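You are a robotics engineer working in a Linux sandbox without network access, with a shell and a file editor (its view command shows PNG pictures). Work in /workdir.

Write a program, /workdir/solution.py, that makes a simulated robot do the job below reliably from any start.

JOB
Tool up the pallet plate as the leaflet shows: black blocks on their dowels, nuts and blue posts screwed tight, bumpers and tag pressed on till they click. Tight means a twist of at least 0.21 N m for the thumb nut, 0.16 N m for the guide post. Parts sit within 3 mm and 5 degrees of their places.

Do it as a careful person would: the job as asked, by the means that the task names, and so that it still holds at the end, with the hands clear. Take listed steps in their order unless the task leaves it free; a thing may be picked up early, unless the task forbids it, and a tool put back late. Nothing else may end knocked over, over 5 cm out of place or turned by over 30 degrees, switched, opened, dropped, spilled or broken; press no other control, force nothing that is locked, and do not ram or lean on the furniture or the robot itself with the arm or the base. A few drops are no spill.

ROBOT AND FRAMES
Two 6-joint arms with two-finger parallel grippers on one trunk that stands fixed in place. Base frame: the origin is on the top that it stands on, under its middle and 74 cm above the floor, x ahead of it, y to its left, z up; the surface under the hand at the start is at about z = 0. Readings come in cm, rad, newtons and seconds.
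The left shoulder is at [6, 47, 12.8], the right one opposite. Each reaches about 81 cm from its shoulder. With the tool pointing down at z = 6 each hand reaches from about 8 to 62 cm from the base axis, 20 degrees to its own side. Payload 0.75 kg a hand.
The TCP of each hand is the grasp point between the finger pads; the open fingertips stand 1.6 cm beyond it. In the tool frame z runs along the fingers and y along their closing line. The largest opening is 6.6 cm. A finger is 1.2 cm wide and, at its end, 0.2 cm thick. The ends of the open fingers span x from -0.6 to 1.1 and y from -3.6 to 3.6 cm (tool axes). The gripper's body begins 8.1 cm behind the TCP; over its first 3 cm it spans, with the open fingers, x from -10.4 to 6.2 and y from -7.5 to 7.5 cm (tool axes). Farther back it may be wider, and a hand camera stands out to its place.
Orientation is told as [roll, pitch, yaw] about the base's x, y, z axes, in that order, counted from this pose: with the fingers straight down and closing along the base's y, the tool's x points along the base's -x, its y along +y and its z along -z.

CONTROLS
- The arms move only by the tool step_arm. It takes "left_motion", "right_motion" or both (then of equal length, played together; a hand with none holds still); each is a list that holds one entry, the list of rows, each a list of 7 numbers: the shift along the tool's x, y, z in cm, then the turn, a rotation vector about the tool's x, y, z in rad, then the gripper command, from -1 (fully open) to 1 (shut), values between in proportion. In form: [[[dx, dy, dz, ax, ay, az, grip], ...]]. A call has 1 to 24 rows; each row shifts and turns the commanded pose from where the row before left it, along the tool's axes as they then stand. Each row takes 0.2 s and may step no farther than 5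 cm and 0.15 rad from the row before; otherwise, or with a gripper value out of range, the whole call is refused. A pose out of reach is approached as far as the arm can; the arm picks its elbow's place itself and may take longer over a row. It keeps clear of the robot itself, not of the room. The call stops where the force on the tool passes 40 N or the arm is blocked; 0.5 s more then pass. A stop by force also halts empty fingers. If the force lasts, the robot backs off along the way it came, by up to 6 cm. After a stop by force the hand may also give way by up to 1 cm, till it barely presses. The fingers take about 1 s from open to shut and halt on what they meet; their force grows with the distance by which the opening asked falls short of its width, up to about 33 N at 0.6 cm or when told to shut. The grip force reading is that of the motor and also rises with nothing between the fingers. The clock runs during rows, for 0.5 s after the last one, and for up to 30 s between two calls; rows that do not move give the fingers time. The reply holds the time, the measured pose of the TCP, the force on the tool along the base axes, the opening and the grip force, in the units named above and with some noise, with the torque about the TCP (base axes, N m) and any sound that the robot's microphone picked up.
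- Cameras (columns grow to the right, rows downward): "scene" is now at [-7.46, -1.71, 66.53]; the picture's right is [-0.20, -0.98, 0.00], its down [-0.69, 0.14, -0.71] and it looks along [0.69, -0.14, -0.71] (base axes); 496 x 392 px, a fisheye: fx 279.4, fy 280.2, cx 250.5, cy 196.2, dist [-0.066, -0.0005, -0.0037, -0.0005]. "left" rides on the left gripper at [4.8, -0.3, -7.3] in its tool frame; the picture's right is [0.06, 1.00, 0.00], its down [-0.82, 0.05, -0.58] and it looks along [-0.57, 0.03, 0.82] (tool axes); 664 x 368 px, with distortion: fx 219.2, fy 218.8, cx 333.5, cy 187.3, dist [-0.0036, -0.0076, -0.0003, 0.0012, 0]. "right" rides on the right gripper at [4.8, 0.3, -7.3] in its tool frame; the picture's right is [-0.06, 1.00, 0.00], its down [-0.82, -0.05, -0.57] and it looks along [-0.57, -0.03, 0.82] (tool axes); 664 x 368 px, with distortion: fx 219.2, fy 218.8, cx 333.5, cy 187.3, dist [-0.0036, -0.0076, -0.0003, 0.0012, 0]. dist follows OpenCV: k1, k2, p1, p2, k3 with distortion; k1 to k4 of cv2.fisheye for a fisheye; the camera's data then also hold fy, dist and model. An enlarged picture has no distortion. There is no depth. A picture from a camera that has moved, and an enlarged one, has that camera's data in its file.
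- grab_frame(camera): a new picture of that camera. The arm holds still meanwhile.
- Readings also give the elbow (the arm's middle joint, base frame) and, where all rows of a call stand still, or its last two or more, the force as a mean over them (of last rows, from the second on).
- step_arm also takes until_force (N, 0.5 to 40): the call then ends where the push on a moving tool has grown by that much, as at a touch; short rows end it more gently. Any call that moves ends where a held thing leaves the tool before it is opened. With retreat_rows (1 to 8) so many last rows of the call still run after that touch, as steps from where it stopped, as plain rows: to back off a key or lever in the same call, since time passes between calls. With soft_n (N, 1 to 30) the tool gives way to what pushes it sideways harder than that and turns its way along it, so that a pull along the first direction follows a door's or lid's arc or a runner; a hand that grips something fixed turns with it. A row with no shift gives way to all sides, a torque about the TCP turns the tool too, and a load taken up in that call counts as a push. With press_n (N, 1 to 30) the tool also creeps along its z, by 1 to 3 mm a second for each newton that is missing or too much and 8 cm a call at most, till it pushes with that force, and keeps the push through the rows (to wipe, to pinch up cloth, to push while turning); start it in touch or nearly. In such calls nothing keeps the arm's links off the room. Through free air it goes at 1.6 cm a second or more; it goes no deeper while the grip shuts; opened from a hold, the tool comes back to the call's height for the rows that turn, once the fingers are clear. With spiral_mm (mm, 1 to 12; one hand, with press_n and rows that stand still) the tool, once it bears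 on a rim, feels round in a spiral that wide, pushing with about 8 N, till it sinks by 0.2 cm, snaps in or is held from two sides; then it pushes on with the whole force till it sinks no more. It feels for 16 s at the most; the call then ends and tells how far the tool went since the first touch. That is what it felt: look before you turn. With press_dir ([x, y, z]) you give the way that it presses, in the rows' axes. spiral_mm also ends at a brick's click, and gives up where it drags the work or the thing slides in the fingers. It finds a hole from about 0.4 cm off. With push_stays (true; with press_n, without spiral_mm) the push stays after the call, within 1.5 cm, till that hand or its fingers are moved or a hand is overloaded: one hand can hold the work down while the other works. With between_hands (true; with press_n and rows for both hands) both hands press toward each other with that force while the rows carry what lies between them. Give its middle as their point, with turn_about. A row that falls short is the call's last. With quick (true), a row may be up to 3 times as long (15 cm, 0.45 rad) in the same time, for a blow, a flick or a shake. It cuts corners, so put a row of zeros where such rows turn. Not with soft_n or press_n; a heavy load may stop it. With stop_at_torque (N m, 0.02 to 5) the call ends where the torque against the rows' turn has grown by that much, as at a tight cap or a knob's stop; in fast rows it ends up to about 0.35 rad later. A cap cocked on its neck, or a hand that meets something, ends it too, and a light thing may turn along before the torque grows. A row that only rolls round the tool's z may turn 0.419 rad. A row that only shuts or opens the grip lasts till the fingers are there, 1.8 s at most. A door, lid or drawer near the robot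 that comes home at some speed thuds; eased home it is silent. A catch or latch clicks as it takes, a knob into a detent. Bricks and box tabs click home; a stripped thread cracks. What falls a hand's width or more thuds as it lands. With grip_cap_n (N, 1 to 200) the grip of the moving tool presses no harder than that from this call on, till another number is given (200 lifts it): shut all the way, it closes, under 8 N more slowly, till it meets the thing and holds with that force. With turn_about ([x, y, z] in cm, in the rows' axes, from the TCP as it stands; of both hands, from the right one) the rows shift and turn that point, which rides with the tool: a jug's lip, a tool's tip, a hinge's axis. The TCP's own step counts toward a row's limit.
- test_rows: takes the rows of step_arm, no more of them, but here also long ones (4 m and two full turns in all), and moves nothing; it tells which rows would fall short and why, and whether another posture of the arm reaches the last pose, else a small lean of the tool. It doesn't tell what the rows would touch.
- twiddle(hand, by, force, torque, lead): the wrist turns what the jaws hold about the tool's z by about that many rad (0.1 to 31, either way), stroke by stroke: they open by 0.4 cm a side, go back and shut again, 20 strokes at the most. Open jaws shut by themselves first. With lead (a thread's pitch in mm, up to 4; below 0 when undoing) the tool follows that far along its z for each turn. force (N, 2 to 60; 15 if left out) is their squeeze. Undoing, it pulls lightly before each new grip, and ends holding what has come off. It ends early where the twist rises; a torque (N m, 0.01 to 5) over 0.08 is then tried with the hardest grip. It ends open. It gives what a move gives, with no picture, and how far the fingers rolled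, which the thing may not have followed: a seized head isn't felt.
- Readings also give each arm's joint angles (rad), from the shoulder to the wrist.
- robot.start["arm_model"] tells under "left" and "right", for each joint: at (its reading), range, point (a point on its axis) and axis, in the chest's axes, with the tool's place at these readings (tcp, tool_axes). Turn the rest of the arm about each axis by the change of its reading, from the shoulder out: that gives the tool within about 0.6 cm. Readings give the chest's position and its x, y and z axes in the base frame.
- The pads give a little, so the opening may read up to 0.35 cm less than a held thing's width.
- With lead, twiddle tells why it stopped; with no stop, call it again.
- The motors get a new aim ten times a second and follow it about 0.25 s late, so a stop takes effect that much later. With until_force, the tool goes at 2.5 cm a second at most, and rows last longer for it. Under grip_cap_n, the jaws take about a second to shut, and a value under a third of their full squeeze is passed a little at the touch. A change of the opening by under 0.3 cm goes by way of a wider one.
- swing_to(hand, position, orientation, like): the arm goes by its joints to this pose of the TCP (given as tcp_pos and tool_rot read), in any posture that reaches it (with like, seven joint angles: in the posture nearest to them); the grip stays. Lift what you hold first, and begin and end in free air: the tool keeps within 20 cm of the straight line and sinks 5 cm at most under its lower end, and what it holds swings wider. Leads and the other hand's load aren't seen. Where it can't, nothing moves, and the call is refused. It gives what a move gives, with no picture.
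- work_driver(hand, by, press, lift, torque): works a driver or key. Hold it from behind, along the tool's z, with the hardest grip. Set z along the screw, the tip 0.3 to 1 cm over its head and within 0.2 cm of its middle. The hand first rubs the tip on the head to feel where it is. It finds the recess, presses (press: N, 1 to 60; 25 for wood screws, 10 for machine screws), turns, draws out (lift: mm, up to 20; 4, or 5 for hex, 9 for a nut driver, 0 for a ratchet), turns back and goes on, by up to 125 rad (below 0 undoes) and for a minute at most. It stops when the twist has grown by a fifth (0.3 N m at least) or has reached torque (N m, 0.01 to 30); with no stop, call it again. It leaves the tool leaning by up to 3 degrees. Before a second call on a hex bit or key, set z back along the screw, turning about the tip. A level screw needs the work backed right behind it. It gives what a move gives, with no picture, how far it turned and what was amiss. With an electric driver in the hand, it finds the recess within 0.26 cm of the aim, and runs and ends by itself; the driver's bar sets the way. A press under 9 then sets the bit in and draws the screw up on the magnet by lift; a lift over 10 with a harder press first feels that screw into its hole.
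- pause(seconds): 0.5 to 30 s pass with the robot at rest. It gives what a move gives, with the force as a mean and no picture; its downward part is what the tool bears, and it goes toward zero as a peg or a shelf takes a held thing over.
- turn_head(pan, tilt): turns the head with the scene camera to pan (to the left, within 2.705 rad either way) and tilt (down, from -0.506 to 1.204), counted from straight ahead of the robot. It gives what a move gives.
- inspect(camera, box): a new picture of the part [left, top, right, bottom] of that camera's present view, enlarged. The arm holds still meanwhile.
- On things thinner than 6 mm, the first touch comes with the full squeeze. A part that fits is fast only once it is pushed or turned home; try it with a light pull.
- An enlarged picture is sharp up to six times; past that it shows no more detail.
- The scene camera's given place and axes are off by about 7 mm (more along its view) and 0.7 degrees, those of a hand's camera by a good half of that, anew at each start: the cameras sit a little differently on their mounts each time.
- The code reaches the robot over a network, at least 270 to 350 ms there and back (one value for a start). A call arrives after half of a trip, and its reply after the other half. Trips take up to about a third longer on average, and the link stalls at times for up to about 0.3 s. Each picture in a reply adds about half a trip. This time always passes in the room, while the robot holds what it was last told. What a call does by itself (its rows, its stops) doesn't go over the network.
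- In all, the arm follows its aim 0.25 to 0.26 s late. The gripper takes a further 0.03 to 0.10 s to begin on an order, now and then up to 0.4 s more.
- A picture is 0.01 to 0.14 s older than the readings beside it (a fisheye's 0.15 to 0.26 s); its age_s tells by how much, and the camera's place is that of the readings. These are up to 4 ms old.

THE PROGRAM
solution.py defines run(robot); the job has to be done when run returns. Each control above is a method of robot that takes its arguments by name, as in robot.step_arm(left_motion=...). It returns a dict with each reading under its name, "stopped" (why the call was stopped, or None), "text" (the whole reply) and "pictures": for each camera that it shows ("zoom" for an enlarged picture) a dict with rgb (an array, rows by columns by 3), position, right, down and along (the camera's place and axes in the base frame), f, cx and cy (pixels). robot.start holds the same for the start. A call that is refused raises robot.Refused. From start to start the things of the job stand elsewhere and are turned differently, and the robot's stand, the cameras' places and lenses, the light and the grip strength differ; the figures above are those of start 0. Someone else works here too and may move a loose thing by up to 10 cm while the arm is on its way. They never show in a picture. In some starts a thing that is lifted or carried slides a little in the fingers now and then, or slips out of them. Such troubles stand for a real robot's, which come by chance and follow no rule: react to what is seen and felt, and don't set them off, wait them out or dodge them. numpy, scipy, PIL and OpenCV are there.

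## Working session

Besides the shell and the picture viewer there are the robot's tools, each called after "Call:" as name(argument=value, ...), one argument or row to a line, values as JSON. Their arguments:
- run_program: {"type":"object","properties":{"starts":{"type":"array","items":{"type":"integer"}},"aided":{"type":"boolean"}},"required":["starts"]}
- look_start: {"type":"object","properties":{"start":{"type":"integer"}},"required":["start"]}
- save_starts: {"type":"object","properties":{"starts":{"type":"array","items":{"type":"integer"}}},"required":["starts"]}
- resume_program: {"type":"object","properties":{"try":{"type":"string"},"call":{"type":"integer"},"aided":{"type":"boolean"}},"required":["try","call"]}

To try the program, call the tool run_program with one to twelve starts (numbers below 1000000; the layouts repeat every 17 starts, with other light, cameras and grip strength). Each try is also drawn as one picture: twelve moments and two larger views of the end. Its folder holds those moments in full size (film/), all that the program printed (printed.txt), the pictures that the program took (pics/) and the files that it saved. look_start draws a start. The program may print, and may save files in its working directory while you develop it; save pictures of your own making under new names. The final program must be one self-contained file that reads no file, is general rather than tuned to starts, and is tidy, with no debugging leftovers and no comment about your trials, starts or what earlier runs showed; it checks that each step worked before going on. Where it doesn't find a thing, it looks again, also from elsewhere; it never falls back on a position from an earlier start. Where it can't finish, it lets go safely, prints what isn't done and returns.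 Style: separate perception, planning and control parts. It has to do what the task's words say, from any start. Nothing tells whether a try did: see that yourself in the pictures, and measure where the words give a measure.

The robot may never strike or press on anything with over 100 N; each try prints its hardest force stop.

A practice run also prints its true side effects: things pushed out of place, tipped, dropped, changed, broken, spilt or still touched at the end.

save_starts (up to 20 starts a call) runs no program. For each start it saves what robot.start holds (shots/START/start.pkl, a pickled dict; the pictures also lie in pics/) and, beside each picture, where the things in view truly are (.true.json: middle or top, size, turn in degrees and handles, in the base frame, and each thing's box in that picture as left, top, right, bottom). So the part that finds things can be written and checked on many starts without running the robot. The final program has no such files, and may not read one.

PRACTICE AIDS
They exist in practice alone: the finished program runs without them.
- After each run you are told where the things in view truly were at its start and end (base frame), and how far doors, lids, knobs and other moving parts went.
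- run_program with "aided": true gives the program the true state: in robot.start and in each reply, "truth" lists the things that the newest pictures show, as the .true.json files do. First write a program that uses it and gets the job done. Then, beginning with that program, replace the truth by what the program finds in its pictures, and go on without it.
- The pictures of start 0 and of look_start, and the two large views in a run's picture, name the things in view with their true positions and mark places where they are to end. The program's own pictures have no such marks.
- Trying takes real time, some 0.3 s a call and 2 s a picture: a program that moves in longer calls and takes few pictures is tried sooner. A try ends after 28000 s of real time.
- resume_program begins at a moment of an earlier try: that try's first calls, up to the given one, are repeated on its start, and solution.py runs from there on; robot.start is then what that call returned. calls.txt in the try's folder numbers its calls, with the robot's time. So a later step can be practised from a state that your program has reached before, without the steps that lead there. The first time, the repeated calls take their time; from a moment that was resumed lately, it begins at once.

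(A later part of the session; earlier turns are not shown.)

Call:
run_program(
  starts=[3,1,7],
  aided=true,
)

```text
start 3: the program ran to its end; ended at 389 s after 184 calls; force stops 3, the hardest at 49 N; side effects: none; picture: runs/012_start3/film.png
truly, at the start (base frame, cm): long nest bar middle [22.5, 34.7, 1.1], turned -38.0 degrees; low stop block middle [37.1, -45.0, 1.8], turned -91.0 degrees; short nest bar middle [23.3, 55.1, 1.1], turned 77.0 degrees; locating pin middle [32.3, 33.6, 2.2], turned 93.0 degrees; low stop block middle [30.8, -22.8, 1.8], turned 54.0 degrees; tall rest block middle [14.5, -15.0, 4.8], turned 63.0 degrees; thumb nut middle [50.4, 26.7, 0.8], turned -136.0 degrees; thumb nut middle [7.4, 28.4, 0.8], turned 105.0 degrees; guide post middle [37.5, -20.4, 7.7], turned -90.0 degrees; guide post middle [37.5, -27.6, 7.7], turned -90.0 degrees; corner bumper middle [10.7, 2.9, 1.0], turned -133.0 degrees; corner bumper middle [10.8, -30.4, 1.0], turned -123.0 degrees; corner bumper middle [25.1, -25.7, 1.0], turned 132.0 degrees; corner bumper middle [18.9, -42.2, 1.0], turned -147.0 degrees; data tag middle [52.9, 40.2, 0.6], turned 159.0 degrees; leaflet middle [58.6, -0.9, 13.3], turned -85.0 degrees
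truly, at the end (base frame, cm): long nest bar middle [29.5, 17.2, 2.3], turned -91.0 degrees; locating pin middle [24.8, 16.1, 4.2], turned -165.0 degrees; low stop block middle [37.1, -45.0, 1.8], turned -91.0 degrees; short nest bar middle [23.3, 55.1, 1.1], turned 77.0 degrees; locating pin middle [32.3, 33.6, 2.2], turned 93.0 degrees; low stop block middle [30.8, -22.8, 1.8], turned 54.0 degrees; tall rest block middle [14.5, -15.0, 4.8], turned 63.0 degrees; thumb nut middle [50.4, 26.7, 0.8], turned -136.0 degrees; thumb nut middle [29.5, 17.2, 4.1], turned 76.0 degrees; guide post middle [37.5, -20.4, 7.7], turned -90.0 degrees; guide post middle [37.5, -27.6, 7.7], turned -90.0 degrees; corner bumper middle [10.7, 2.9, 1.0], turned -133.0 degrees; corner bumper middle [10.8, -30.4, 1.0], turned -123.0 degrees; corner bumper middle [25.1, -25.7, 1.0], turned 132.0 degrees; corner bumper middle [18.9, -42.2, 1.0], turned -147.0 degrees; data tag middle [52.9, 40.2, 0.6], turned 159.0 degrees

start 1: the program ran to its end; ended at 84 s after 54 calls; force stops 0; side effects: none; picture: runs/012_start1/film.png
truly, at the start (base frame, cm): long nest bar middle [19.2, 24.6, 1.1], turned -65.0 degrees; locating pin middle [36.1, 23.2, 2.2], turned -65.0 degrees; low stop block middle [11.9, -18.5, 1.8], turned -125.0 degrees; short nest bar middle [29.4, 37.5, 1.1], turned 148.0 degrees; low stop block middle [29.3, -33.2, 1.8], turned 109.0 degrees; tall rest block middle [20.0, -40.9, 4.8], turned -156.0 degrees; thumb nut middle [11.6, 7.5, 0.8], turned 0.0 degrees; thumb nut middle [51.6, 39.1, 0.8], turned 62.0 degrees; guide post middle [37.5, -25.4, 7.7], turned -90.0 degrees; guide post middle [37.5, -32.6, 7.7], turned -90.0 degrees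; corner bumper middle [17.3, -27.5, 1.0], turned -74.0 degrees; corner bumper middle [43.9, -21.0, 1.0], turned 145.0 degrees; corner bumper middle [7.4, -25.5, 1.0], turned -155.0 degrees; corner bumper middle [46.0, -36.6, 1.0], turned 24.0 degrees; data tag middle [19.2, 38.0, 0.6], turned -39.0 degrees; leaflet middle [58.6, 1.4, 13.3], turned -93.0 degrees
truly, at the end (base frame, cm): long nest bar middle [19.2, 24.6, 1.1], turned -65.0 degrees; locating pin middle [36.1, 23.2, 2.2], turned -65.0 degrees; low stop block middle [37.1, -10.5, 3.0], turned -90.0 degrees; short nest bar middle [29.4, 37.5, 1.1], turned 148.0 degrees; locating pin middle [16.0, 5.8, 2.2], turned 138.0 degrees; low stop block middle [29.3, -33.2, 1.8], turned 109.0 degrees; tall rest block middle [19.8, -41.2, 4.8], turned -158.0 degrees; thumb nut middle [11.6, 7.5, 0.8], turned 0.0 degrees; thumb nut middle [51.6, 39.1, 0.8], turned 62.0 degrees; guide post middle [37.5, -25.4, 7.7], turned -90.0 degrees; guide post middle [37.5, -32.6, 7.7], turned -90.0 degrees; corner bumper middle [17.3, -27.5, 1.0], turned -74.0 degrees; corner bumper middle [43.9, -21.0, 1.0], turned 145.0 degrees; corner bumper middle [7.4, -25.5, 1.0], turned -155.0 degrees; corner bumper middle [46.0, -36.6, 1.0], turned 24.0 degrees; data tag middle [19.2, 38.0, 0.6], turned -39.0 degrees

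start 7: the program ran to its end; ended at 535 s after 254 calls; force stops 0; side effects: none; picture: runs/012_start7/film.png
truly, at the start (base frame, cm): long nest bar middle [36.4, 18.6, 1.1], turned -104.0 degrees; low stop block middle [33.7, -45.2, 1.8], turned -172.0 degrees; short nest bar middle [27.6, 31.9, 1.1], turned 170.0 degrees; locating pin middle [7.3, 14.8, 2.2], turned -61.0 degrees; low stop block middle [51.3, -30.8, 1.8], turned -149.0 degrees; tall rest block middle [4.5, -31.3, 4.8], turned -153.0 degrees; thumb nut middle [18.0, 21.9, 0.8], turned 48.0 degrees; thumb nut middle [39.3, 36.4, 0.8], turned 104.0 degrees; guide post middle [37.5, -30.4, 7.7], turned -90.0 degrees; guide post middle [37.5, -37.6, 7.7], turned -90.0 degrees; corner bumper middle [45.3, -43.1, 1.0], turned 161.0 degrees; corner bumper middle [30.9, -57.4, 1.0], turned 86.0 degrees; corner bumper middle [20.3, -35.7, 1.0], turned -43.0 degrees; corner bumper middle [50.9, -23.4, 1.0], turned -74.0 degrees; data tag middle [16.1, 37.9, 0.6], turned 95.0 degrees; leaflet middle [57.0, 1.2, 13.3], turned -94.0 degrees
truly, at the end (base frame, cm): long nest bar middle [36.4, 18.6, 1.1], turned -104.0 degrees; low stop block middle [33.7, -45.2, 1.8], turned -172.0 degrees; short nest bar middle [27.6, 31.9, 1.1], turned 170.0 degrees; low stop block middle [37.1, -15.5, 3.0], turned -90.0 degrees; tall rest block middle [30.0, -17.5, 7.0], turned -180.0 degrees; thumb nut middle [18.0, 21.9, 0.8], turned 48.0 degrees; thumb nut middle [39.3, 36.4, 0.8], turned 104.0 degrees; guide post middle [37.5, -30.4, 7.7], turned -90.0 degrees; guide post middle [44.6, -7.0, 1.5], turned -173.0 degrees; corner bumper middle [45.3, -43.1, 1.0], turned 161.0 degrees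; corner bumper middle [37.9, -22.4, 2.3], turned 152.0 degrees; corner bumper middle [21.1, -22.4, 2.3], turned 122.0 degrees; data tag middle [16.1, 37.9, 0.6], turned 95.0 degrees; leaflet middle [57.1, 1.2, 13.3], turned -94.0 degrees; stock box middle [66.0, 42.6, 9.0], turned -87.0 degrees
```

```bash
cd /workdir; cat dev/src/30_edges.py dev/src/40_find.py
```

```text
# ======================================================================================
# Perception: pictures, and shapes fitted to their edges
# ======================================================================================

class View:
    """An undistorted picture. `read` is its camera's pose as told, `pose` as believed."""

    def __init__(self, picture):
        self.rgb = picture["rgb"]
        self.focal = picture["f"]
        self.centre = np.array([picture["cx"], picture["cy"]], float)
        self.read = np.eye(4)
        axes = np.c_[picture["right"], picture["down"], picture["along"]]
        self.read[:3, :3] = Rotation.from_matrix(axes).as_matrix()
        self.read[:3, 3] = picture["position"]
        self.pose = self.read.copy()
        self.size = np.array(self.rgb.shape[1::-1])
        self.blind = np.zeros(self.rgb.shape[:2], np.uint8)
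        self._slopes = self._streaks = None

    @property
    def eye(self):
        return self.pose[:3, 3]

    @property
    def slopes(self):
        """The colours' slopes along columns and rows, with the dark tones stretched."""
        if self._slopes is None:
            image = cv2.GaussianBlur(np.sqrt(self.rgb.astype(np.float32) + 12) * 22, (0, 0), 0.6)
            self._slopes = [cv2.Scharr(image, -1, *order, scale=1 / 32) for order in ((1, 0), (0, 1))]
        return self._slopes

    @property
    def streaks(self):
        """For eight directions of its normal, how clearly an edge passes near each pixel."""
        if self._streaks is None:
            by_column, by_row = self.slopes
            xx, xy, yy = (np.mean(a * b, axis=2) for a, b in
                          ((by_column, by_column), (by_column, by_row), (by_row, by_row)))
            across = [np.sqrt(np.maximum(c * c * xx + 2 * c * s * xy + s * s * yy, 0))
                      for c, s in ((np.cos(a), np.sin(a)) for a in np.arange(8, dtype=np.float32) * np.pi / 8)]
            self._streaks = np.empty((8, *xx.shape), np.float32)
            for k in range(8):
                clean = np.maximum(across[k] - 1.2 * across[(k + 4) % 8], 0) ** 2
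                self._streaks[k] = cv2.GaussianBlur(clean / (clean + 3.5 ** 2), (0, 0), 0.8)
            self._streaks -= 0.7 * cv2.blur(self._streaks.mean(axis=0), (15, 15))
            self._streaks[:, self.blind > 0] = 0
        return self._streaks

    def project(self, points):
        local = apply(inverse(self.pose), points)
        return self.focal * local[..., :2] / np.maximum(local[..., 2:], 0.1) + self.centre

    def rays(self, pixels):
        flat = (np.asarray(pixels, float) - self.centre) / self.focal
        return np.concatenate([flat, np.ones_like(flat[..., :1])], axis=-1) @ self.pose[:3, :3].T

    def on_level(self, pixels, height):
        rays = self.rays(pixels)
        return self.eye + rays * (height - self.eye[2]) / np.minimum(rays[..., 2:], -1e-3)

    def sees(self, pixels, border=3):
        inside = np.all((pixels >= border) & (pixels < self.size - 1 - border), axis=-1)
        column, row = np.moveaxis(np.clip(np.round(pixels), 0, self.size - 1).astype(int), -1, 0)
        return inside & (self.blind[row, column] == 0)


def sample(image, pixels):
    """The image's values at a two-dimensional array of places."""
    return cv2.remap(image, pixels.astype(np.float32), None, cv2.INTER_LINEAR, borderMode=cv2.BORDER_REPLICATE)


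class Edges:
    """A shape's visible outline in a view, with the picture's edges that lie near each point of it."""

    SPACING = 2.5
    FAINT = 2.5

    def __init__(self, view, shape, pose, others, reach):
        self.view = view
        points, tangents, owners = shape.outline(apply(inverse(pose), view.eye), view.focal, self.SPACING)
        world = apply(pose, points)
        pixels = view.project(world)
        seen = view.sees(pixels)
        seen[seen] = ~hidden(view.eye, world[seen], others)
        self.points, self.owners, self.pixels = points[seen], owners[seen], pixels[seen]
        along = unit(view.project(apply(pose, self.points + 0.01 * tangents[seen])) - self.pixels)
        self.normals = np.c_[-along[:, 1], along[:, 0]]
        steps = np.arange(-reach - 1, reach + 2.0)
        self.offsets = np.zeros((len(self.points), len(steps) - 2))
        self.strengths = np.zeros_like(self.offsets)
        if len(self.points):
            self._search(steps, along)

    def _search(self, steps, along):
        places = self.pixels[:, None] + steps[:, None] * self.normals[:, None]
        by_column, by_row = (sample(slope, places) for slope in self.view.slopes)
        across, aside = (np.linalg.norm(by_column * way[:, None, :1] + by_row * way[:, None, 1:], axis=2) / 3 ** 0.5
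                         for way in (self.normals, along))
        before, here, after = across[:, :-2], across[:, 1:-1], across[:, 2:]
        peak = (here > before) & (here >= after) & self.view.sees(places[:, 1:-1], 0)
        self.offsets = steps[1:-1] + 0.5 * (before - after) / np.minimum(before - 2 * here + after, -1e-6)
        clean = np.maximum(here - 1.2 * aside[:, 1:-1], 0)
        self.strengths = peak * clean ** 2 / (clean ** 2 + self.FAINT ** 2)

    def match(self, pose, blur):
        """For each point, with the shape at this pose: how far the edge lies off it, and how surely."""
        moved = np.sum((self.view.project(apply(pose, self.points)) - self.pixels) * self.normals, axis=1)
        gaps = np.clip(self.offsets - moved[:, None], -99, 99)
        weights = self.strengths * np.exp(-0.5 * (gaps / blur) ** 2)
        total = weights.sum(axis=1)
        return np.sum(weights * gaps, axis=1) / np.maximum(total, 1e-9), total / (total + 0.3), weights.max(axis=1)

    def rates(self, pose, pivot):
        """How the points move along their normals with a twist of the shape about the pivot."""
        world = apply(pose, self.points)
        local = apply(inverse(self.view.pose), world)
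        depth = np.maximum(local[:, 2:], 0.1)
        push = np.c_[self.normals, -np.sum(self.normals * local[:, :2] / depth, axis=1)] * self.view.focal / depth
        push = push @ self.view.pose[:3, :3].T @ pivot[:3, :3]
        return np.c_[push, np.cross(apply(inverse(pivot), world), push)]


@dataclass
class Fit:
    pose: np.ndarray
    score: float
    count: int
    information: np.ndarray
    edges: list = field(repr=False)


def fit_shape(views, shape, pose, spread, pivot=None, others=(), reach=6):
    """Moves a shape from `pose` onto the edges of the views. `spread` tells how far it is expected
    to move along and about the pivot's axes, `reach` how many pixels off it may be."""
    pivot = pose if pivot is None else pivot
    local = inverse(pivot) @ pose
    prior = np.diag(1 / np.square(spread))
    twist = np.zeros(6)
    information = np.zeros((6, 6))
    while True:
        edges = [Edges(view, shape, pose, others, int(reach) + 1) for view in views]
        for blur in np.geomspace(max(reach / 2, 0.9), max(reach / 5, 0.7), 6):
            information, pull = np.zeros((6, 6)), np.zeros(6)
            for edge in edges:
                gaps, sureness, _ = edge.match(pose, blur)
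                rates = edge.rates(pose, pivot @ from_twist(twist))
                weighted = rates.T * sureness / (2 * blur) ** 2
                information += weighted @ rates
                pull += weighted @ gaps
            step = np.linalg.solve(information + prior, pull - prior @ twist)
            twist = twist_of(from_twist(twist) @ from_twist(step))
            pose = pivot @ from_twist(twist) @ local
        if reach <= 2:
            break
        reach = max(reach / 2, 2)
    agreement = np.concatenate([edge.match(pose, 0.8)[2] for edge in edges])
    return Fit(pose, agreement.mean() if len(agreement) else 0.0, len(agreement), information, edges)


def slide(view, pixels, normals, reach):
    """How well an outline lies on the view's edges for each shift of up to `reach` pixels."""
    total = np.zeros((2 * reach + 1, 2 * reach + 1), np.float32)
    directions = np.round(np.arctan2(normals[:, 1], normals[:, 0]) * 8 / np.pi).astype(int) % 8
    width, height = view.size
    for (column, row), direction in zip(np.round(pixels).astype(int) - reach, directions):
        left, top = max(column, 0), max(row, 0)
        right, bottom = min(column + len(total), width), min(row + len(total), height)
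        if left < right and top < bottom:
            total[top - row:bottom - row, left - column:right - column] += \
                view.streaks[direction, top:bottom, left:right]
    return total / max(len(pixels), 1)


def summits(scores, count, apart=7):
    """The highest local maxima of a map made by `slide`: their shifts and scores."""
    rows, columns = np.nonzero(scores == cv2.dilate(scores, np.ones((apart, apart))))
    best = np.argsort(-scores[rows, columns])[:count]
    return np.c_[columns, rows][best] - len(scores) // 2, scores[rows, columns][best]


def trace(view, shape, pose):
    """A shape's outline in a view, inside the picture or not: pixels, normals and owners."""
    points, tangents, owners = shape.outline(apply(inverse(pose), view.eye), view.focal, 3)
    pixels = view.project(apply(pose, points))
    along = unit(view.project(apply(pose, points + 0.01 * tangents)) - pixels)
    return pixels, np.c_[-along[:, 1], along[:, 0]], owners


def match_pattern(view, shape, pose, spread, pivot, reach):
    """Poses, best first, at which a shape's many small pieces all lie on something like them."""
    pixels, normals, owners = trace(view, shape, pose)
    pieces = shape.solids + shape.marks
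    middles, maps = [], []
    for index in np.unique(owners):
        middle = apply(pose, pieces[index].middle)
        place = view.project(middle)
        if pieces[index].reach < 3 and np.all(np.abs(place - view.size / 2) < view.size / 2 + reach / 2):
            middles.append(middle)
            maps.append(slide(view, pixels[owners == index], normals[owners == index], reach))
    if len(maps) < 3:
        return []
    middles = np.array(middles)
    places = view.project(middles)

    def moved(twist):
        return view.project(apply(pivot @ from_twist(twist) @ inverse(pivot), middles)) - places

    def rates_at(twist):
        return np.stack([(moved(twist + step) - moved(twist)) / 1e-3 for step in 1e-3 * np.eye(6)], axis=2) * spread

    rates = rates_at(np.zeros(6))
    peaks = [summits(scores, 5) for scores in maps]
    owner = np.concatenate([np.full(len(shifts), k) for k, (shifts, _) in enumerate(peaks)])
    shifts, heights = (np.concatenate(column) for column in zip(*peaks))
    first, second = np.nonzero(owner[:, None] < owner)
    design = np.concatenate([rates[owner[first]], rates[owner[second]]], axis=1)
    gram = design @ design.transpose(0, 2, 1) + 4 * np.eye(4)
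    guesses = (design.transpose(0, 2, 1) @ np.linalg.solve(gram, np.c_[shifts[first], shifts[second]][..., None]))[..., 0]
    misses = np.linalg.norm(np.einsum("pak,gk->gpa", rates[owner], guesses) - shifts, axis=2)
    votes = np.sum(heights * np.exp(-0.5 * (misses / 4) ** 2), axis=1) - 0.02 * np.sum(guesses ** 2, axis=1)
    results = []
    for guess in guesses[np.argsort(-votes)[:25]]:
        for blur in (6, 4, 3, 2):
            gaps = shifts - moved(guess * spread)[owner]
            weights = np.maximum(heights, 0) * np.exp(-0.5 * np.sum(gaps ** 2, axis=1) / blur ** 2)
            design = rates_at(guess * spread)[owner]
            normal = np.einsum("p,pak,pal->kl", weights, design, design) + np.eye(6)
            guess = guess + np.linalg.solve(normal, np.einsum("p,pak,pa->k", weights, design, gaps) - guess)
        if all(np.abs(moved(guess * spread) - moved(other * spread)).max() > 4 for _, other in results):
            results.append((weights.sum() - 0.02 * guess @ guess, guess))
    results.sort(key=lambda result: -result[0])
    return [pivot @ from_twist(guess * spread) @ inverse(pivot) @ pose for _, guess in results[:3]]


# ======================================================================================
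# Perception: the plate, the fingers and the parts
# ======================================================================================

def merit(fit):
    return fit.score * fit.count ** 0.25


def find_plate(view, pose, spread, pivot, reach):
    fits = [fit_shape([view], PLATE, guess, spread, pivot, reach=4)
            for guess in match_pattern(view, PLATE, pose, spread, pivot, reach)]
    return max(fits, key=merit, default=None)


def find_fingers(view, opening):
    """Where the hand's camera truly sits in the tool's frame, by the fingertips that it sees."""
    fingers = Fingers(opening)
    pixels, normals, _ = trace(view, fingers, np.eye(4))
    shifts, _ = summits(slide(view, pixels, normals, int(view.focal * 0.13)), 6, apart=11)
    guesses = [pose_of(view.pose[:3, :3] @ np.r_[shift * 10 / view.focal, depth])
               for shift in shifts for depth in (-0.4, 0.4)]
    spread = np.r_[[0.5] * 3, [1e-3] * 3]
    fit = max((fit_shape([view], fingers, guess, spread, reach=view.focal / 40) for guess in guesses),
              key=lambda fit: fit.score)
    return view.eye - fit.pose[:3, 3], fit.score


def candidates(view, shape, poses, reach, count):
    """The poses, slid level by up to `reach` cm from the given ones, that lie best on the edges."""
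    found = []
    for pose in poses:
        middle = apply(pose, (0, 0, 0.7 * shape.height))
        pixels, normals, _ = trace(view, shape, pose)
        scores = slide(view, pixels, normals, int(reach * view.focal / np.linalg.norm(middle - view.eye)) + 1)
        for shift, score in zip(*summits(scores, 2)):
            found.append((score, shifted(pose, view.on_level(view.project(middle) + shift, middle[2]) - middle)))
    return [pose for _, pose in sorted(found, key=lambda entry: -entry[0])[:count]]


def find_standing(view, part, others, radius):
    """A part that stands upright within `radius` cm of where it is believed to be."""
    is_round = not part.handling.period
    steps = np.arange(-(radius // 1.5), radius // 1.5 + 1) * 1.5
    poses = [shifted(part.pose, (x, y, 0)) @ upright(0, 0, 0, turn) for x in steps for y in steps
             for turn in ([0] if is_round else [-0.08, 0, 0.08])]
    spread = np.r_[0.5, 0.5, 0.15, 0.004, 0.004, 1e-4 if is_round else 0.08]
    fits = [fit_shape([view], part.shape, pose, spread, others=others, reach=view.focal / 60)
            for pose in candidates(view, part.shape, poses, 1.0, 4)]
    return max(fits, key=merit)


def find_held(view, part, tool, others):
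    """A part between the fingers: it may have slid along the pads, or turned about their closing line."""
    pivot = tool @ pose_of((0.3, 0, 0.8))
    spread = np.r_[0.3, 0.04, 0.3, 0.008, 0.06, 0.008]
    best = fit_shape([view], part.shape, part.pose, spread, pivot, others, reach=view.focal / 50)
    return best


def find_assembly(views, world, near, others):
    """The plate as seen from the hand, fitted with most trust in the camera's pose about a place."""
    spread = np.r_[[0.2] * 3, [0.005] * 3]
    return fit_shape(views, world.assembly(), world.plate, spread, pose_of(near), others, reach=views[0].focal / 50)
```

```bash
cd /workdir; cat dev/src/50_kin.py dev/src/52_calib.py dev/src/55_plan.py; cat dev/util.py dev/replay.py
```

```text
# ======================================================================================
# Planning: the arm's kinematics
# ======================================================================================

class Chain:
    """The six joints of one arm, from the model that the robot tells."""

    JOINTS = [0, 1, 3, 4, 5, 6]
    STRAIGHTEST = 0.5

    def __init__(self, model, chest):
        self.at = np.array(model["at"])[self.JOINTS]
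        self.range = np.array(model["range"])[self.JOINTS]
        self.points = apply(chest, model["point"])[self.JOINTS]
        self.axes = unit(np.array(model["axis"])[self.JOINTS] @ chest[:3, :3].T)
        tool = pose_of(model["tcp"], Rotation.from_matrix(np.transpose(model["tool_axes"])).as_rotvec())
        self.tool = chest @ tool
        self.shoulder = self.points[1]
        self.handedness = np.where([1, 0, 0, 1, 0, 1], np.sign(self.axes[0, 2]), 1)

    def frames(self, joints):
        """The tool's pose, and each joint's point and axis."""
        motion = np.eye(4)
        points, axes = np.empty((6, 3)), np.empty((6, 3))
        for k, angle in enumerate(joints - self.at):
            points[k], axes[k] = apply(motion, self.points[k]), motion[:3, :3] @ self.axes[k]
            turn = pose_of(turn=self.axes[k] * angle)
            turn[:3, 3] = self.points[k] - turn[:3, :3] @ self.points[k]
            motion = motion @ turn
        return motion @ self.tool, points, axes

    def forward(self, joints):
        return self.frames(joints)[0]

    def jacobian(self, joints):
        tool, points, axes = self.frames(joints)
        return np.c_[np.cross(axes, tool[:3, 3] - points), axes].T

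    def solve(self, pose, joints):
        """The joint angles near `joints` that reach the pose, or None."""
        weights = np.array([1, 1, 1, 20, 20, 20])
        for _ in range(25):
            tool, points, axes = self.frames(joints)
            error = np.r_[pose[:3, 3] - tool[:3, 3], twist_of(pose @ inverse(tool))[3:]] * weights
            if np.abs(error).max() < 2e-3:
                return joints
            rates = np.c_[np.cross(axes, tool[:3, 3] - points), axes] * weights
            step = np.linalg.solve(rates @ rates.T + 0.05 * np.eye(6), rates @ error)
            joints = joints + step / max(1, np.abs(step).max() / 0.5)
        return None

    def leverage(self, joints):
        """Gravity's pull on shoulder and elbow, 1 at a middling reach."""
        points = self.frames(joints)[1]
        elbow, wrist = (np.linalg.norm(points[k, :2] - points[1, :2]) for k in (2, 4))
        return np.array([(wrist + 0.6 * elbow) / 54, (wrist - elbow) / 30])


class Calibration:
    """Where an arm's tool and camera truly are, given its joint readings.

    The unknowns are six joint offsets, the camera's seat on its mount, the shift of the arm's foot
    against the frame that the plate anchors, and the flex of shoulder and elbow under gravity."""

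    SPREAD = np.r_[0.015, 0.008, 0.008, 0.045, 0.025, 0.045, [0.35] * 3, [0.006] * 3,
                   0.7, 0.7, 0.15, 0.002, 0.002, 0.002, 0.012, 0.012]

    def __init__(self, chain, mount):
        self.chain = chain
        self.told_mount = mount
        self.values = np.zeros(len(self.SPREAD))
        self.sightings = []
        self.seat = None

    @property
    def mount(self):
        return self.told_mount @ from_twist(self.values[6:12])

    @property
    def foot(self):
        return from_twist(self.values[12:18])

    def offsets(self, joints):
        return self.values[:6] + np.r_[0, self.values[18:] * (self.chain.leverage(joints) - 1), 0, 0, 0]

    def tool(self, joints):
        return self.foot @ self.chain.forward(joints + self.offsets(joints))

    def joints(self, tool, near):
        """The readings at which the tool truly has this pose, or None."""
        true = self.chain.solve(inverse(self.foot) @ tool, near + self.values[:6])
        return None if true is None else true - self.offsets(true)

    def add_sighting(self, joints, camera, information):
        """The camera was seen to have this pose at these readings."""
        floor = np.diag([0.03] * 3 + [0.0015] * 3) ** 2
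        covariance = 0.5 * np.linalg.inv(information + 1e-2 * np.eye(6)) + floor
        self.sightings.append((joints, camera, np.linalg.inv(np.linalg.cholesky(covariance))))

    def refit(self):
        """Fits the unknowns and returns each sighting's misfit in standard deviations."""
        def misfits(values):
            self.values = values
            rows = [weight @ twist_of(inverse(self.tool(joints) @ self.mount) @ camera)
                    for joints, camera, weight in self.sightings]
            seat = [] if self.seat is None else (self.mount[:3, 3] - self.seat) / 0.05
            return np.r_[np.ravel(rows), seat, values / self.SPREAD]

        best = least_squares(misfits, self.values, x_scale=self.SPREAD, loss="soft_l1", f_scale=2, ftol=1e-4)
        return np.linalg.norm(misfits(best.x)[:6 * len(self.sightings)].reshape(-1, 6), axis=1)


# ======================================================================================
# Planning: grips and ways that keep clear of everything
# ======================================================================================

OPEN = 6.6

# Boxes in the tool's frame, as (x, y, z) from and to. A finger's y counts from its pad.
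FINGER_BOXES = np.array([[(-0.4, 0, 0.6), (1.1, 0.6, 1.6)], [(-0.7, 0, -0.5), (1.3, 1.05, 0.6)],
                         [(-1.2, 0, -2.0), (1.7, 1.7, -0.5)], [(-1.7, 0, -3.5), (2.1, 2.4, -2.0)],
                         [(-2.5, 0, -8.1), (2.9, 2.7, -3.5)]])
BODY_BOXES = np.array([[(-3.6, -7.5, -14), (3.6, 7.5, -8.1)], [(-10.4, -3.2, -16), (0, 3.2, -8.1)],
                       [(3, -1.8, -14), (6.6, 1.8, -5.8)], [(-4.5, -4.5, -28), (4.5, 4.5, -8.1)]])
BODY_BOUND = np.array([[(-10.4, -7.5, -16), (6.6, 7.5, -8.1)]])


def gripper_boxes(opening):
    left = FINGER_BOXES + (0, opening / 2, 0)
    return np.concatenate([left, np.sort(left * (1, -1, 1), axis=1), BODY_BOXES])


def gap(points, pose, boxes):
    """How near the points come to boxes that have this pose; below zero where they enter one."""
    local = apply(inverse(pose), points)
    local = local[np.all((local > boxes[:, 0].min(axis=0) - 4) & (local < boxes[:, 1].max(axis=0) + 4), axis=1)]
    outside = np.maximum(boxes[:, 0] - local[:, None], local[:, None] - boxes[:, 1])
    distances = np.linalg.norm(np.maximum(outside, 0), axis=2) + np.minimum(outside.max(axis=2), 0)
    return distances.min(initial=4.0)


class Planner:
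    """Plans for one arm among given obstacles."""

    MARGIN = 1.8

    def __init__(self, calibration, obstacles):
        self.calibration = calibration
        self.obstacles = obstacles

    def posture(self, tool):
        """The joint angles, elbow up and well inside their ranges, that reach a pose; or None."""
        chain = self.calibration.chain
        out = tool[:2, 3] - chain.shoulder[:2]
        bearing = np.arctan2(out[1], out[0])
        roll = wrap(yaw_of(tool @ TOOL_DOWN) - bearing)
        joints = self.calibration.joints(tool, np.array([bearing, 0.3, 1.5, 0, 1.3, -roll]) * chain.handedness)
        if joints is None or np.any(joints < chain.range[:, 0] + 0.1) or np.any(joints > chain.range[:, 1] - 0.1):
            return None
        return joints if joints[2] > chain.STRAIGHTEST else None

    def room(self, tool, opening, rise=0.0):
        """The gripper's least clearance at a pose and on its way up from there; a little more
        where the whole outline of its body is clear too."""
        boxes = gripper_boxes(opening)
        least = min(gap(self.obstacles, raised(tool, height), boxes) for height in np.arange(0, rise + 0.1, 2.0))
        return min(least, 2.0) + 0.15 * np.clip(gap(self.obstacles, tool, BODY_BOUND), -2, 1) * (least > 0.5)

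    def free_height(self, tool, opening, load):
        """How far a tool has to be raised to pass safely with its load, a shape and its pose."""
        boxes = gripper_boxes(opening)
        for height in np.arange(0, 30):
            pose = raised(tool, height)
            clear = gap(self.obstacles, pose, boxes) > self.MARGIN and apply(pose, (0, 0, 1.6))[2] > 1.2
            if clear and load is not None:
                shape, grasp = load
                bounds = np.array([[shape.hull.min(axis=0), shape.hull.max(axis=0)]])
                clear = gap(self.obstacles, pose @ grasp, bounds) > self.MARGIN - 0.5
            if clear:
                break
        return height

    def way(self, start, goal, opening, load=None):
        """Tool poses from one posture to another, lifted over what lies between."""
        ends = [self.calibration.tool(joints) for joints in (start, goal)]
        count = int(max(np.linalg.norm(ends[1][:2, 3] - ends[0][:2, 3]) / 1.8, np.abs(goal - start).max() / 0.12)) + 2
        poses = [self.calibration.tool(joints) for joints in np.linspace(start, goal, count)]
        poses = [raised(pose, level - pose[2, 3])
                 for pose, level in zip(poses, np.linspace(ends[0][2, 3], ends[1][2, 3], count))]
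        levels = np.array([pose[2, 3] + self.free_height(pose, opening, load) for pose in poses])
        apart = np.abs(np.arange(count) - np.arange(count)[:, None])
        levels = np.max(levels - 1.2 * np.maximum(apart - 1, 0), axis=1)
        return [ends[0]] + [raised(pose, level - pose[2, 3]) for pose, level in zip(poses, levels)] + [ends[1]]


def paced(poses, pace):
    """Poses along a way, one to a row: at most `pace` cm apart, and gentler at both ends."""
    steps = [twist_of(inverse(first) @ second) for first, second in zip(poses, poses[1:])]
    marks = np.cumsum([0] + [max(np.linalg.norm(step[:3]) / pace, np.linalg.norm(step[3:]) / 0.125, 1e-6)
                             for step in steps])
    rows = int(marks[-1] + 0.9) + 2
    speeds = np.minimum(np.minimum(np.arange(rows) + 1, rows - np.arange(rows)) / 3, 1)
    reached = np.interp(np.cumsum(speeds) / speeds.sum() * marks[-1], marks, np.arange(len(marks)))
    legs = np.minimum(reached.astype(int), len(steps) - 1)
    return [poses[leg] @ from_twist(steps[leg] * (where - leg)) for leg, where in zip(legs, reached)]


def grip_of(handling, yaw, lean=0.0):
    """The tool's pose in the frame of a part that it holds, turned and leaning about its closing line."""
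    about_pads = pose_of((-handling.aside, 0, 0.8)) @ pose_of(turn=(0, lean, 0)) @ pose_of((0, 0, -0.8))
    return upright(0, 0, handling.hold, yaw) @ TOOL_DOWN @ about_pads


def turns(period, count=24):
    """The turns about its axis that leave a part as good as it was."""
    return np.arange(0, 2 * np.pi - 1e-6, period or 2 * np.pi / count)


def outlook(tool, points):
    """About what share of these points the hand's camera sees past the fingers, the near ones counting most."""
    x, y, _ = apply(inverse(tool), points).T
    weights = 1 / (1 + (x * x + y * y) / 100)
    return weights @ ((x < 6.5) & (x > 0.5 - 0.35 * np.abs(y)) & (np.abs(y) < 16)) / weights.sum()
import pickle,numpy as np,cv2,sys,glob
sys.path.insert(0,'/workdir/dev')
from mont import mont
np.set_printoptions(precision=3,suppress=True,linewidth=170)
def bgr(p): return np.ascontiguousarray(p['rgb'][:,:,::-1])
def load(run): return pickle.load(open(f'/workdir/runs/{run}/log.pkl','rb'))
def draw(view,shape,pose,img=None,scale=2,color=(0,255,0),others=(),crop=None):
    import lib
    if img is None: img=cv2.resize(np.ascontiguousarray(view.rgb[:,:,::-1]),None,fx=scale,fy=scale,interpolation=cv2.INTER_CUBIC)
    e=lib.Edges(view,shape,pose,others,2)
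    a=e.match(pose,0.8)[2] if len(e.points) else []
    for p,s in zip(e.pixels,a):
        x,y=np.round((p+0.5)*scale-0.5).astype(int)
        c=color if s>0.3 else (0,0,255)
        if scale>=3: cv2.circle(img,(int(x),int(y)),1,c,-1)
        else: img[y,x]=c
    return img
def calls(run):
    out=[]
    with open(f'/workdir/runs/{run}/calls.pkl','rb') as f:
        while True:
            try: out.append(pickle.load(f))
            except EOFError: break
            except Exception: break
    return out
def pic(c,key=None):
    r=c[2] if isinstance(c,tuple) else c
    p=dict(r['pictures'][key or list(r['pictures'])[0]]); p['rgb']=cv2.imdecode(p['rgb'],1); return p
def plot(series,size=(330,260),title=''):
    img=np.full((size[1],size[0],3),255,np.uint8)
    allx=np.concatenate([np.asarray(s[0],float) for s in series]); ally=np.concatenate([np.asarray(s[1],float) for s in series])
    x0,x1,y0,y1=allx.min(),allx.max()+1e-9,ally.min(),ally.max()+1e-9
    cols=[(200,0,0),(0,0,220),(0,150,0),(0,140,220),(150,0,150),(100,100,100)]
    def P(x,y): return np.c_[30+(np.asarray(x)-x0)/(x1-x0)*(size[0]-40),size[1]-20-(np.asarray(y)-y0)/(y1-y0)*(size[1]-40)].round().astype(np.int32)
    if y0<0<y1: p=P([x0,x1],[0,0]); cv2.line(img,tuple(map(int,p[0])),tuple(map(int,p[1])),(200,200,200))
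    for k,s in enumerate(series):
        p=P(s[0],s[1])
        if len(s)<3: cv2.polylines(img,[p],False,cols[k%6],1,cv2.LINE_AA)
        for q in p: cv2.circle(img,tuple(map(int,q)),2,cols[k%6],-1)
    for t,o in (('%.3g'%y1,(0,20)),('%.3g'%y0,(0,size[1]-20)),('%.3g'%x0,(30,size[1]-4)),('%.3g'%x1,(size[0]-40,size[1]-4)),(title,(80,12))):
        cv2.putText(img,t,o,0,0.4,(0,0,0),1,cv2.LINE_AA)
    return img
def grid(imgs,cols):
    h=max(i.shape[0] for i in imgs); w=max(i.shape[1] for i in imgs)
    rows=(len(imgs)+cols-1)//cols; out=np.zeros((rows*h,cols*w,3),np.uint8)
    for k,i in enumerate(imgs): out[k//cols*h:k//cols*h+i.shape[0],k%cols*w:k%cols*w+i.shape[1]]=i
    return out
"""replay(run, hook): reruns that run's own solution.py on its logged replies; hook(name,view,fit,shape,guess,others) for each show()."""
import os,sys,pickle,io,contextlib,tempfile
from util import *
class Done(BaseException): pass
class Refused(Exception): pass
class Replay:
    Refused=Refused
    def __init__(s,run):
        s.f=open(f'/workdir/runs/{run}/calls.pkl','rb'); s.start=s._next()[2]
    def _next(s):
        try: c=pickle.load(s.f)
        except Exception: raise Done()
        r=c[2]
        if 'pictures' in r: r['pictures']={k:pic(r,k) for k in r['pictures']}
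        return c
    def __getattr__(s,name):
        def call(**kw):
            c=s._next(); assert c[0]==name,(c[0],name)
            if 'refused' in c[2]: raise Refused(c[2]['refused'])
            return c[2]
        return call
def replay(run,hook=None,src=None,quiet=True):
    ns={'__name__':'sol'}; import types; m=types.ModuleType('sol'); sys.modules['sol']=m; ns=m.__dict__
    exec(compile(open(src or f'/workdir/runs/{run}/solution.py').read(),'sol','exec'),ns)
    if hook: ns['show']=hook
    cwd=os.getcwd(); os.chdir(tempfile.mkdtemp())
    try:
        with contextlib.redirect_stdout(io.StringIO() if quiet else sys.stdout): ns['run'](Replay(run))
    except Done: pass
    except Exception as e: print('ended',repr(e))
    finally: os.chdir(cwd)
    return ns
def pack(name,view,pose,guess,extra=None):
    return dict(name=name,rgb=cv2.imencode('.png',view.rgb)[1],f=view.focal,centre=view.centre,pose=view.pose,blind=cv2.imencode('.png',view.blind)[1],fit=pose,guess=guess,extra=extra)
def unpack(d):
    import lib
    P=d['pose']; v=lib.View(dict(rgb=cv2.imdecode(d['rgb'],1),f=d['f'],cx=d['centre'][0],cy=d['centre'][1],right=P[:3,0],down=P[:3,1],along=P[:3,2],position=P[:3,3]))
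    v.blind=cv2.imdecode(d['blind'],0); return v
def views(run):
    out=[]
    with open(f'/workdir/runs/{run}/views.pkl','rb') as f:
        while True:
            try: out.append(pickle.load(f))
            except Exception: return out
if __name__=='__main__':
    for run in sys.argv[1:]:
        f=open(f'/workdir/runs/{run}/views.pkl','wb')
        replay(run,lambda name,view,fit,shape,guess,at=None,others=():pickle.dump(pack(name,view,fit.pose,guess),f)); f.close()
```

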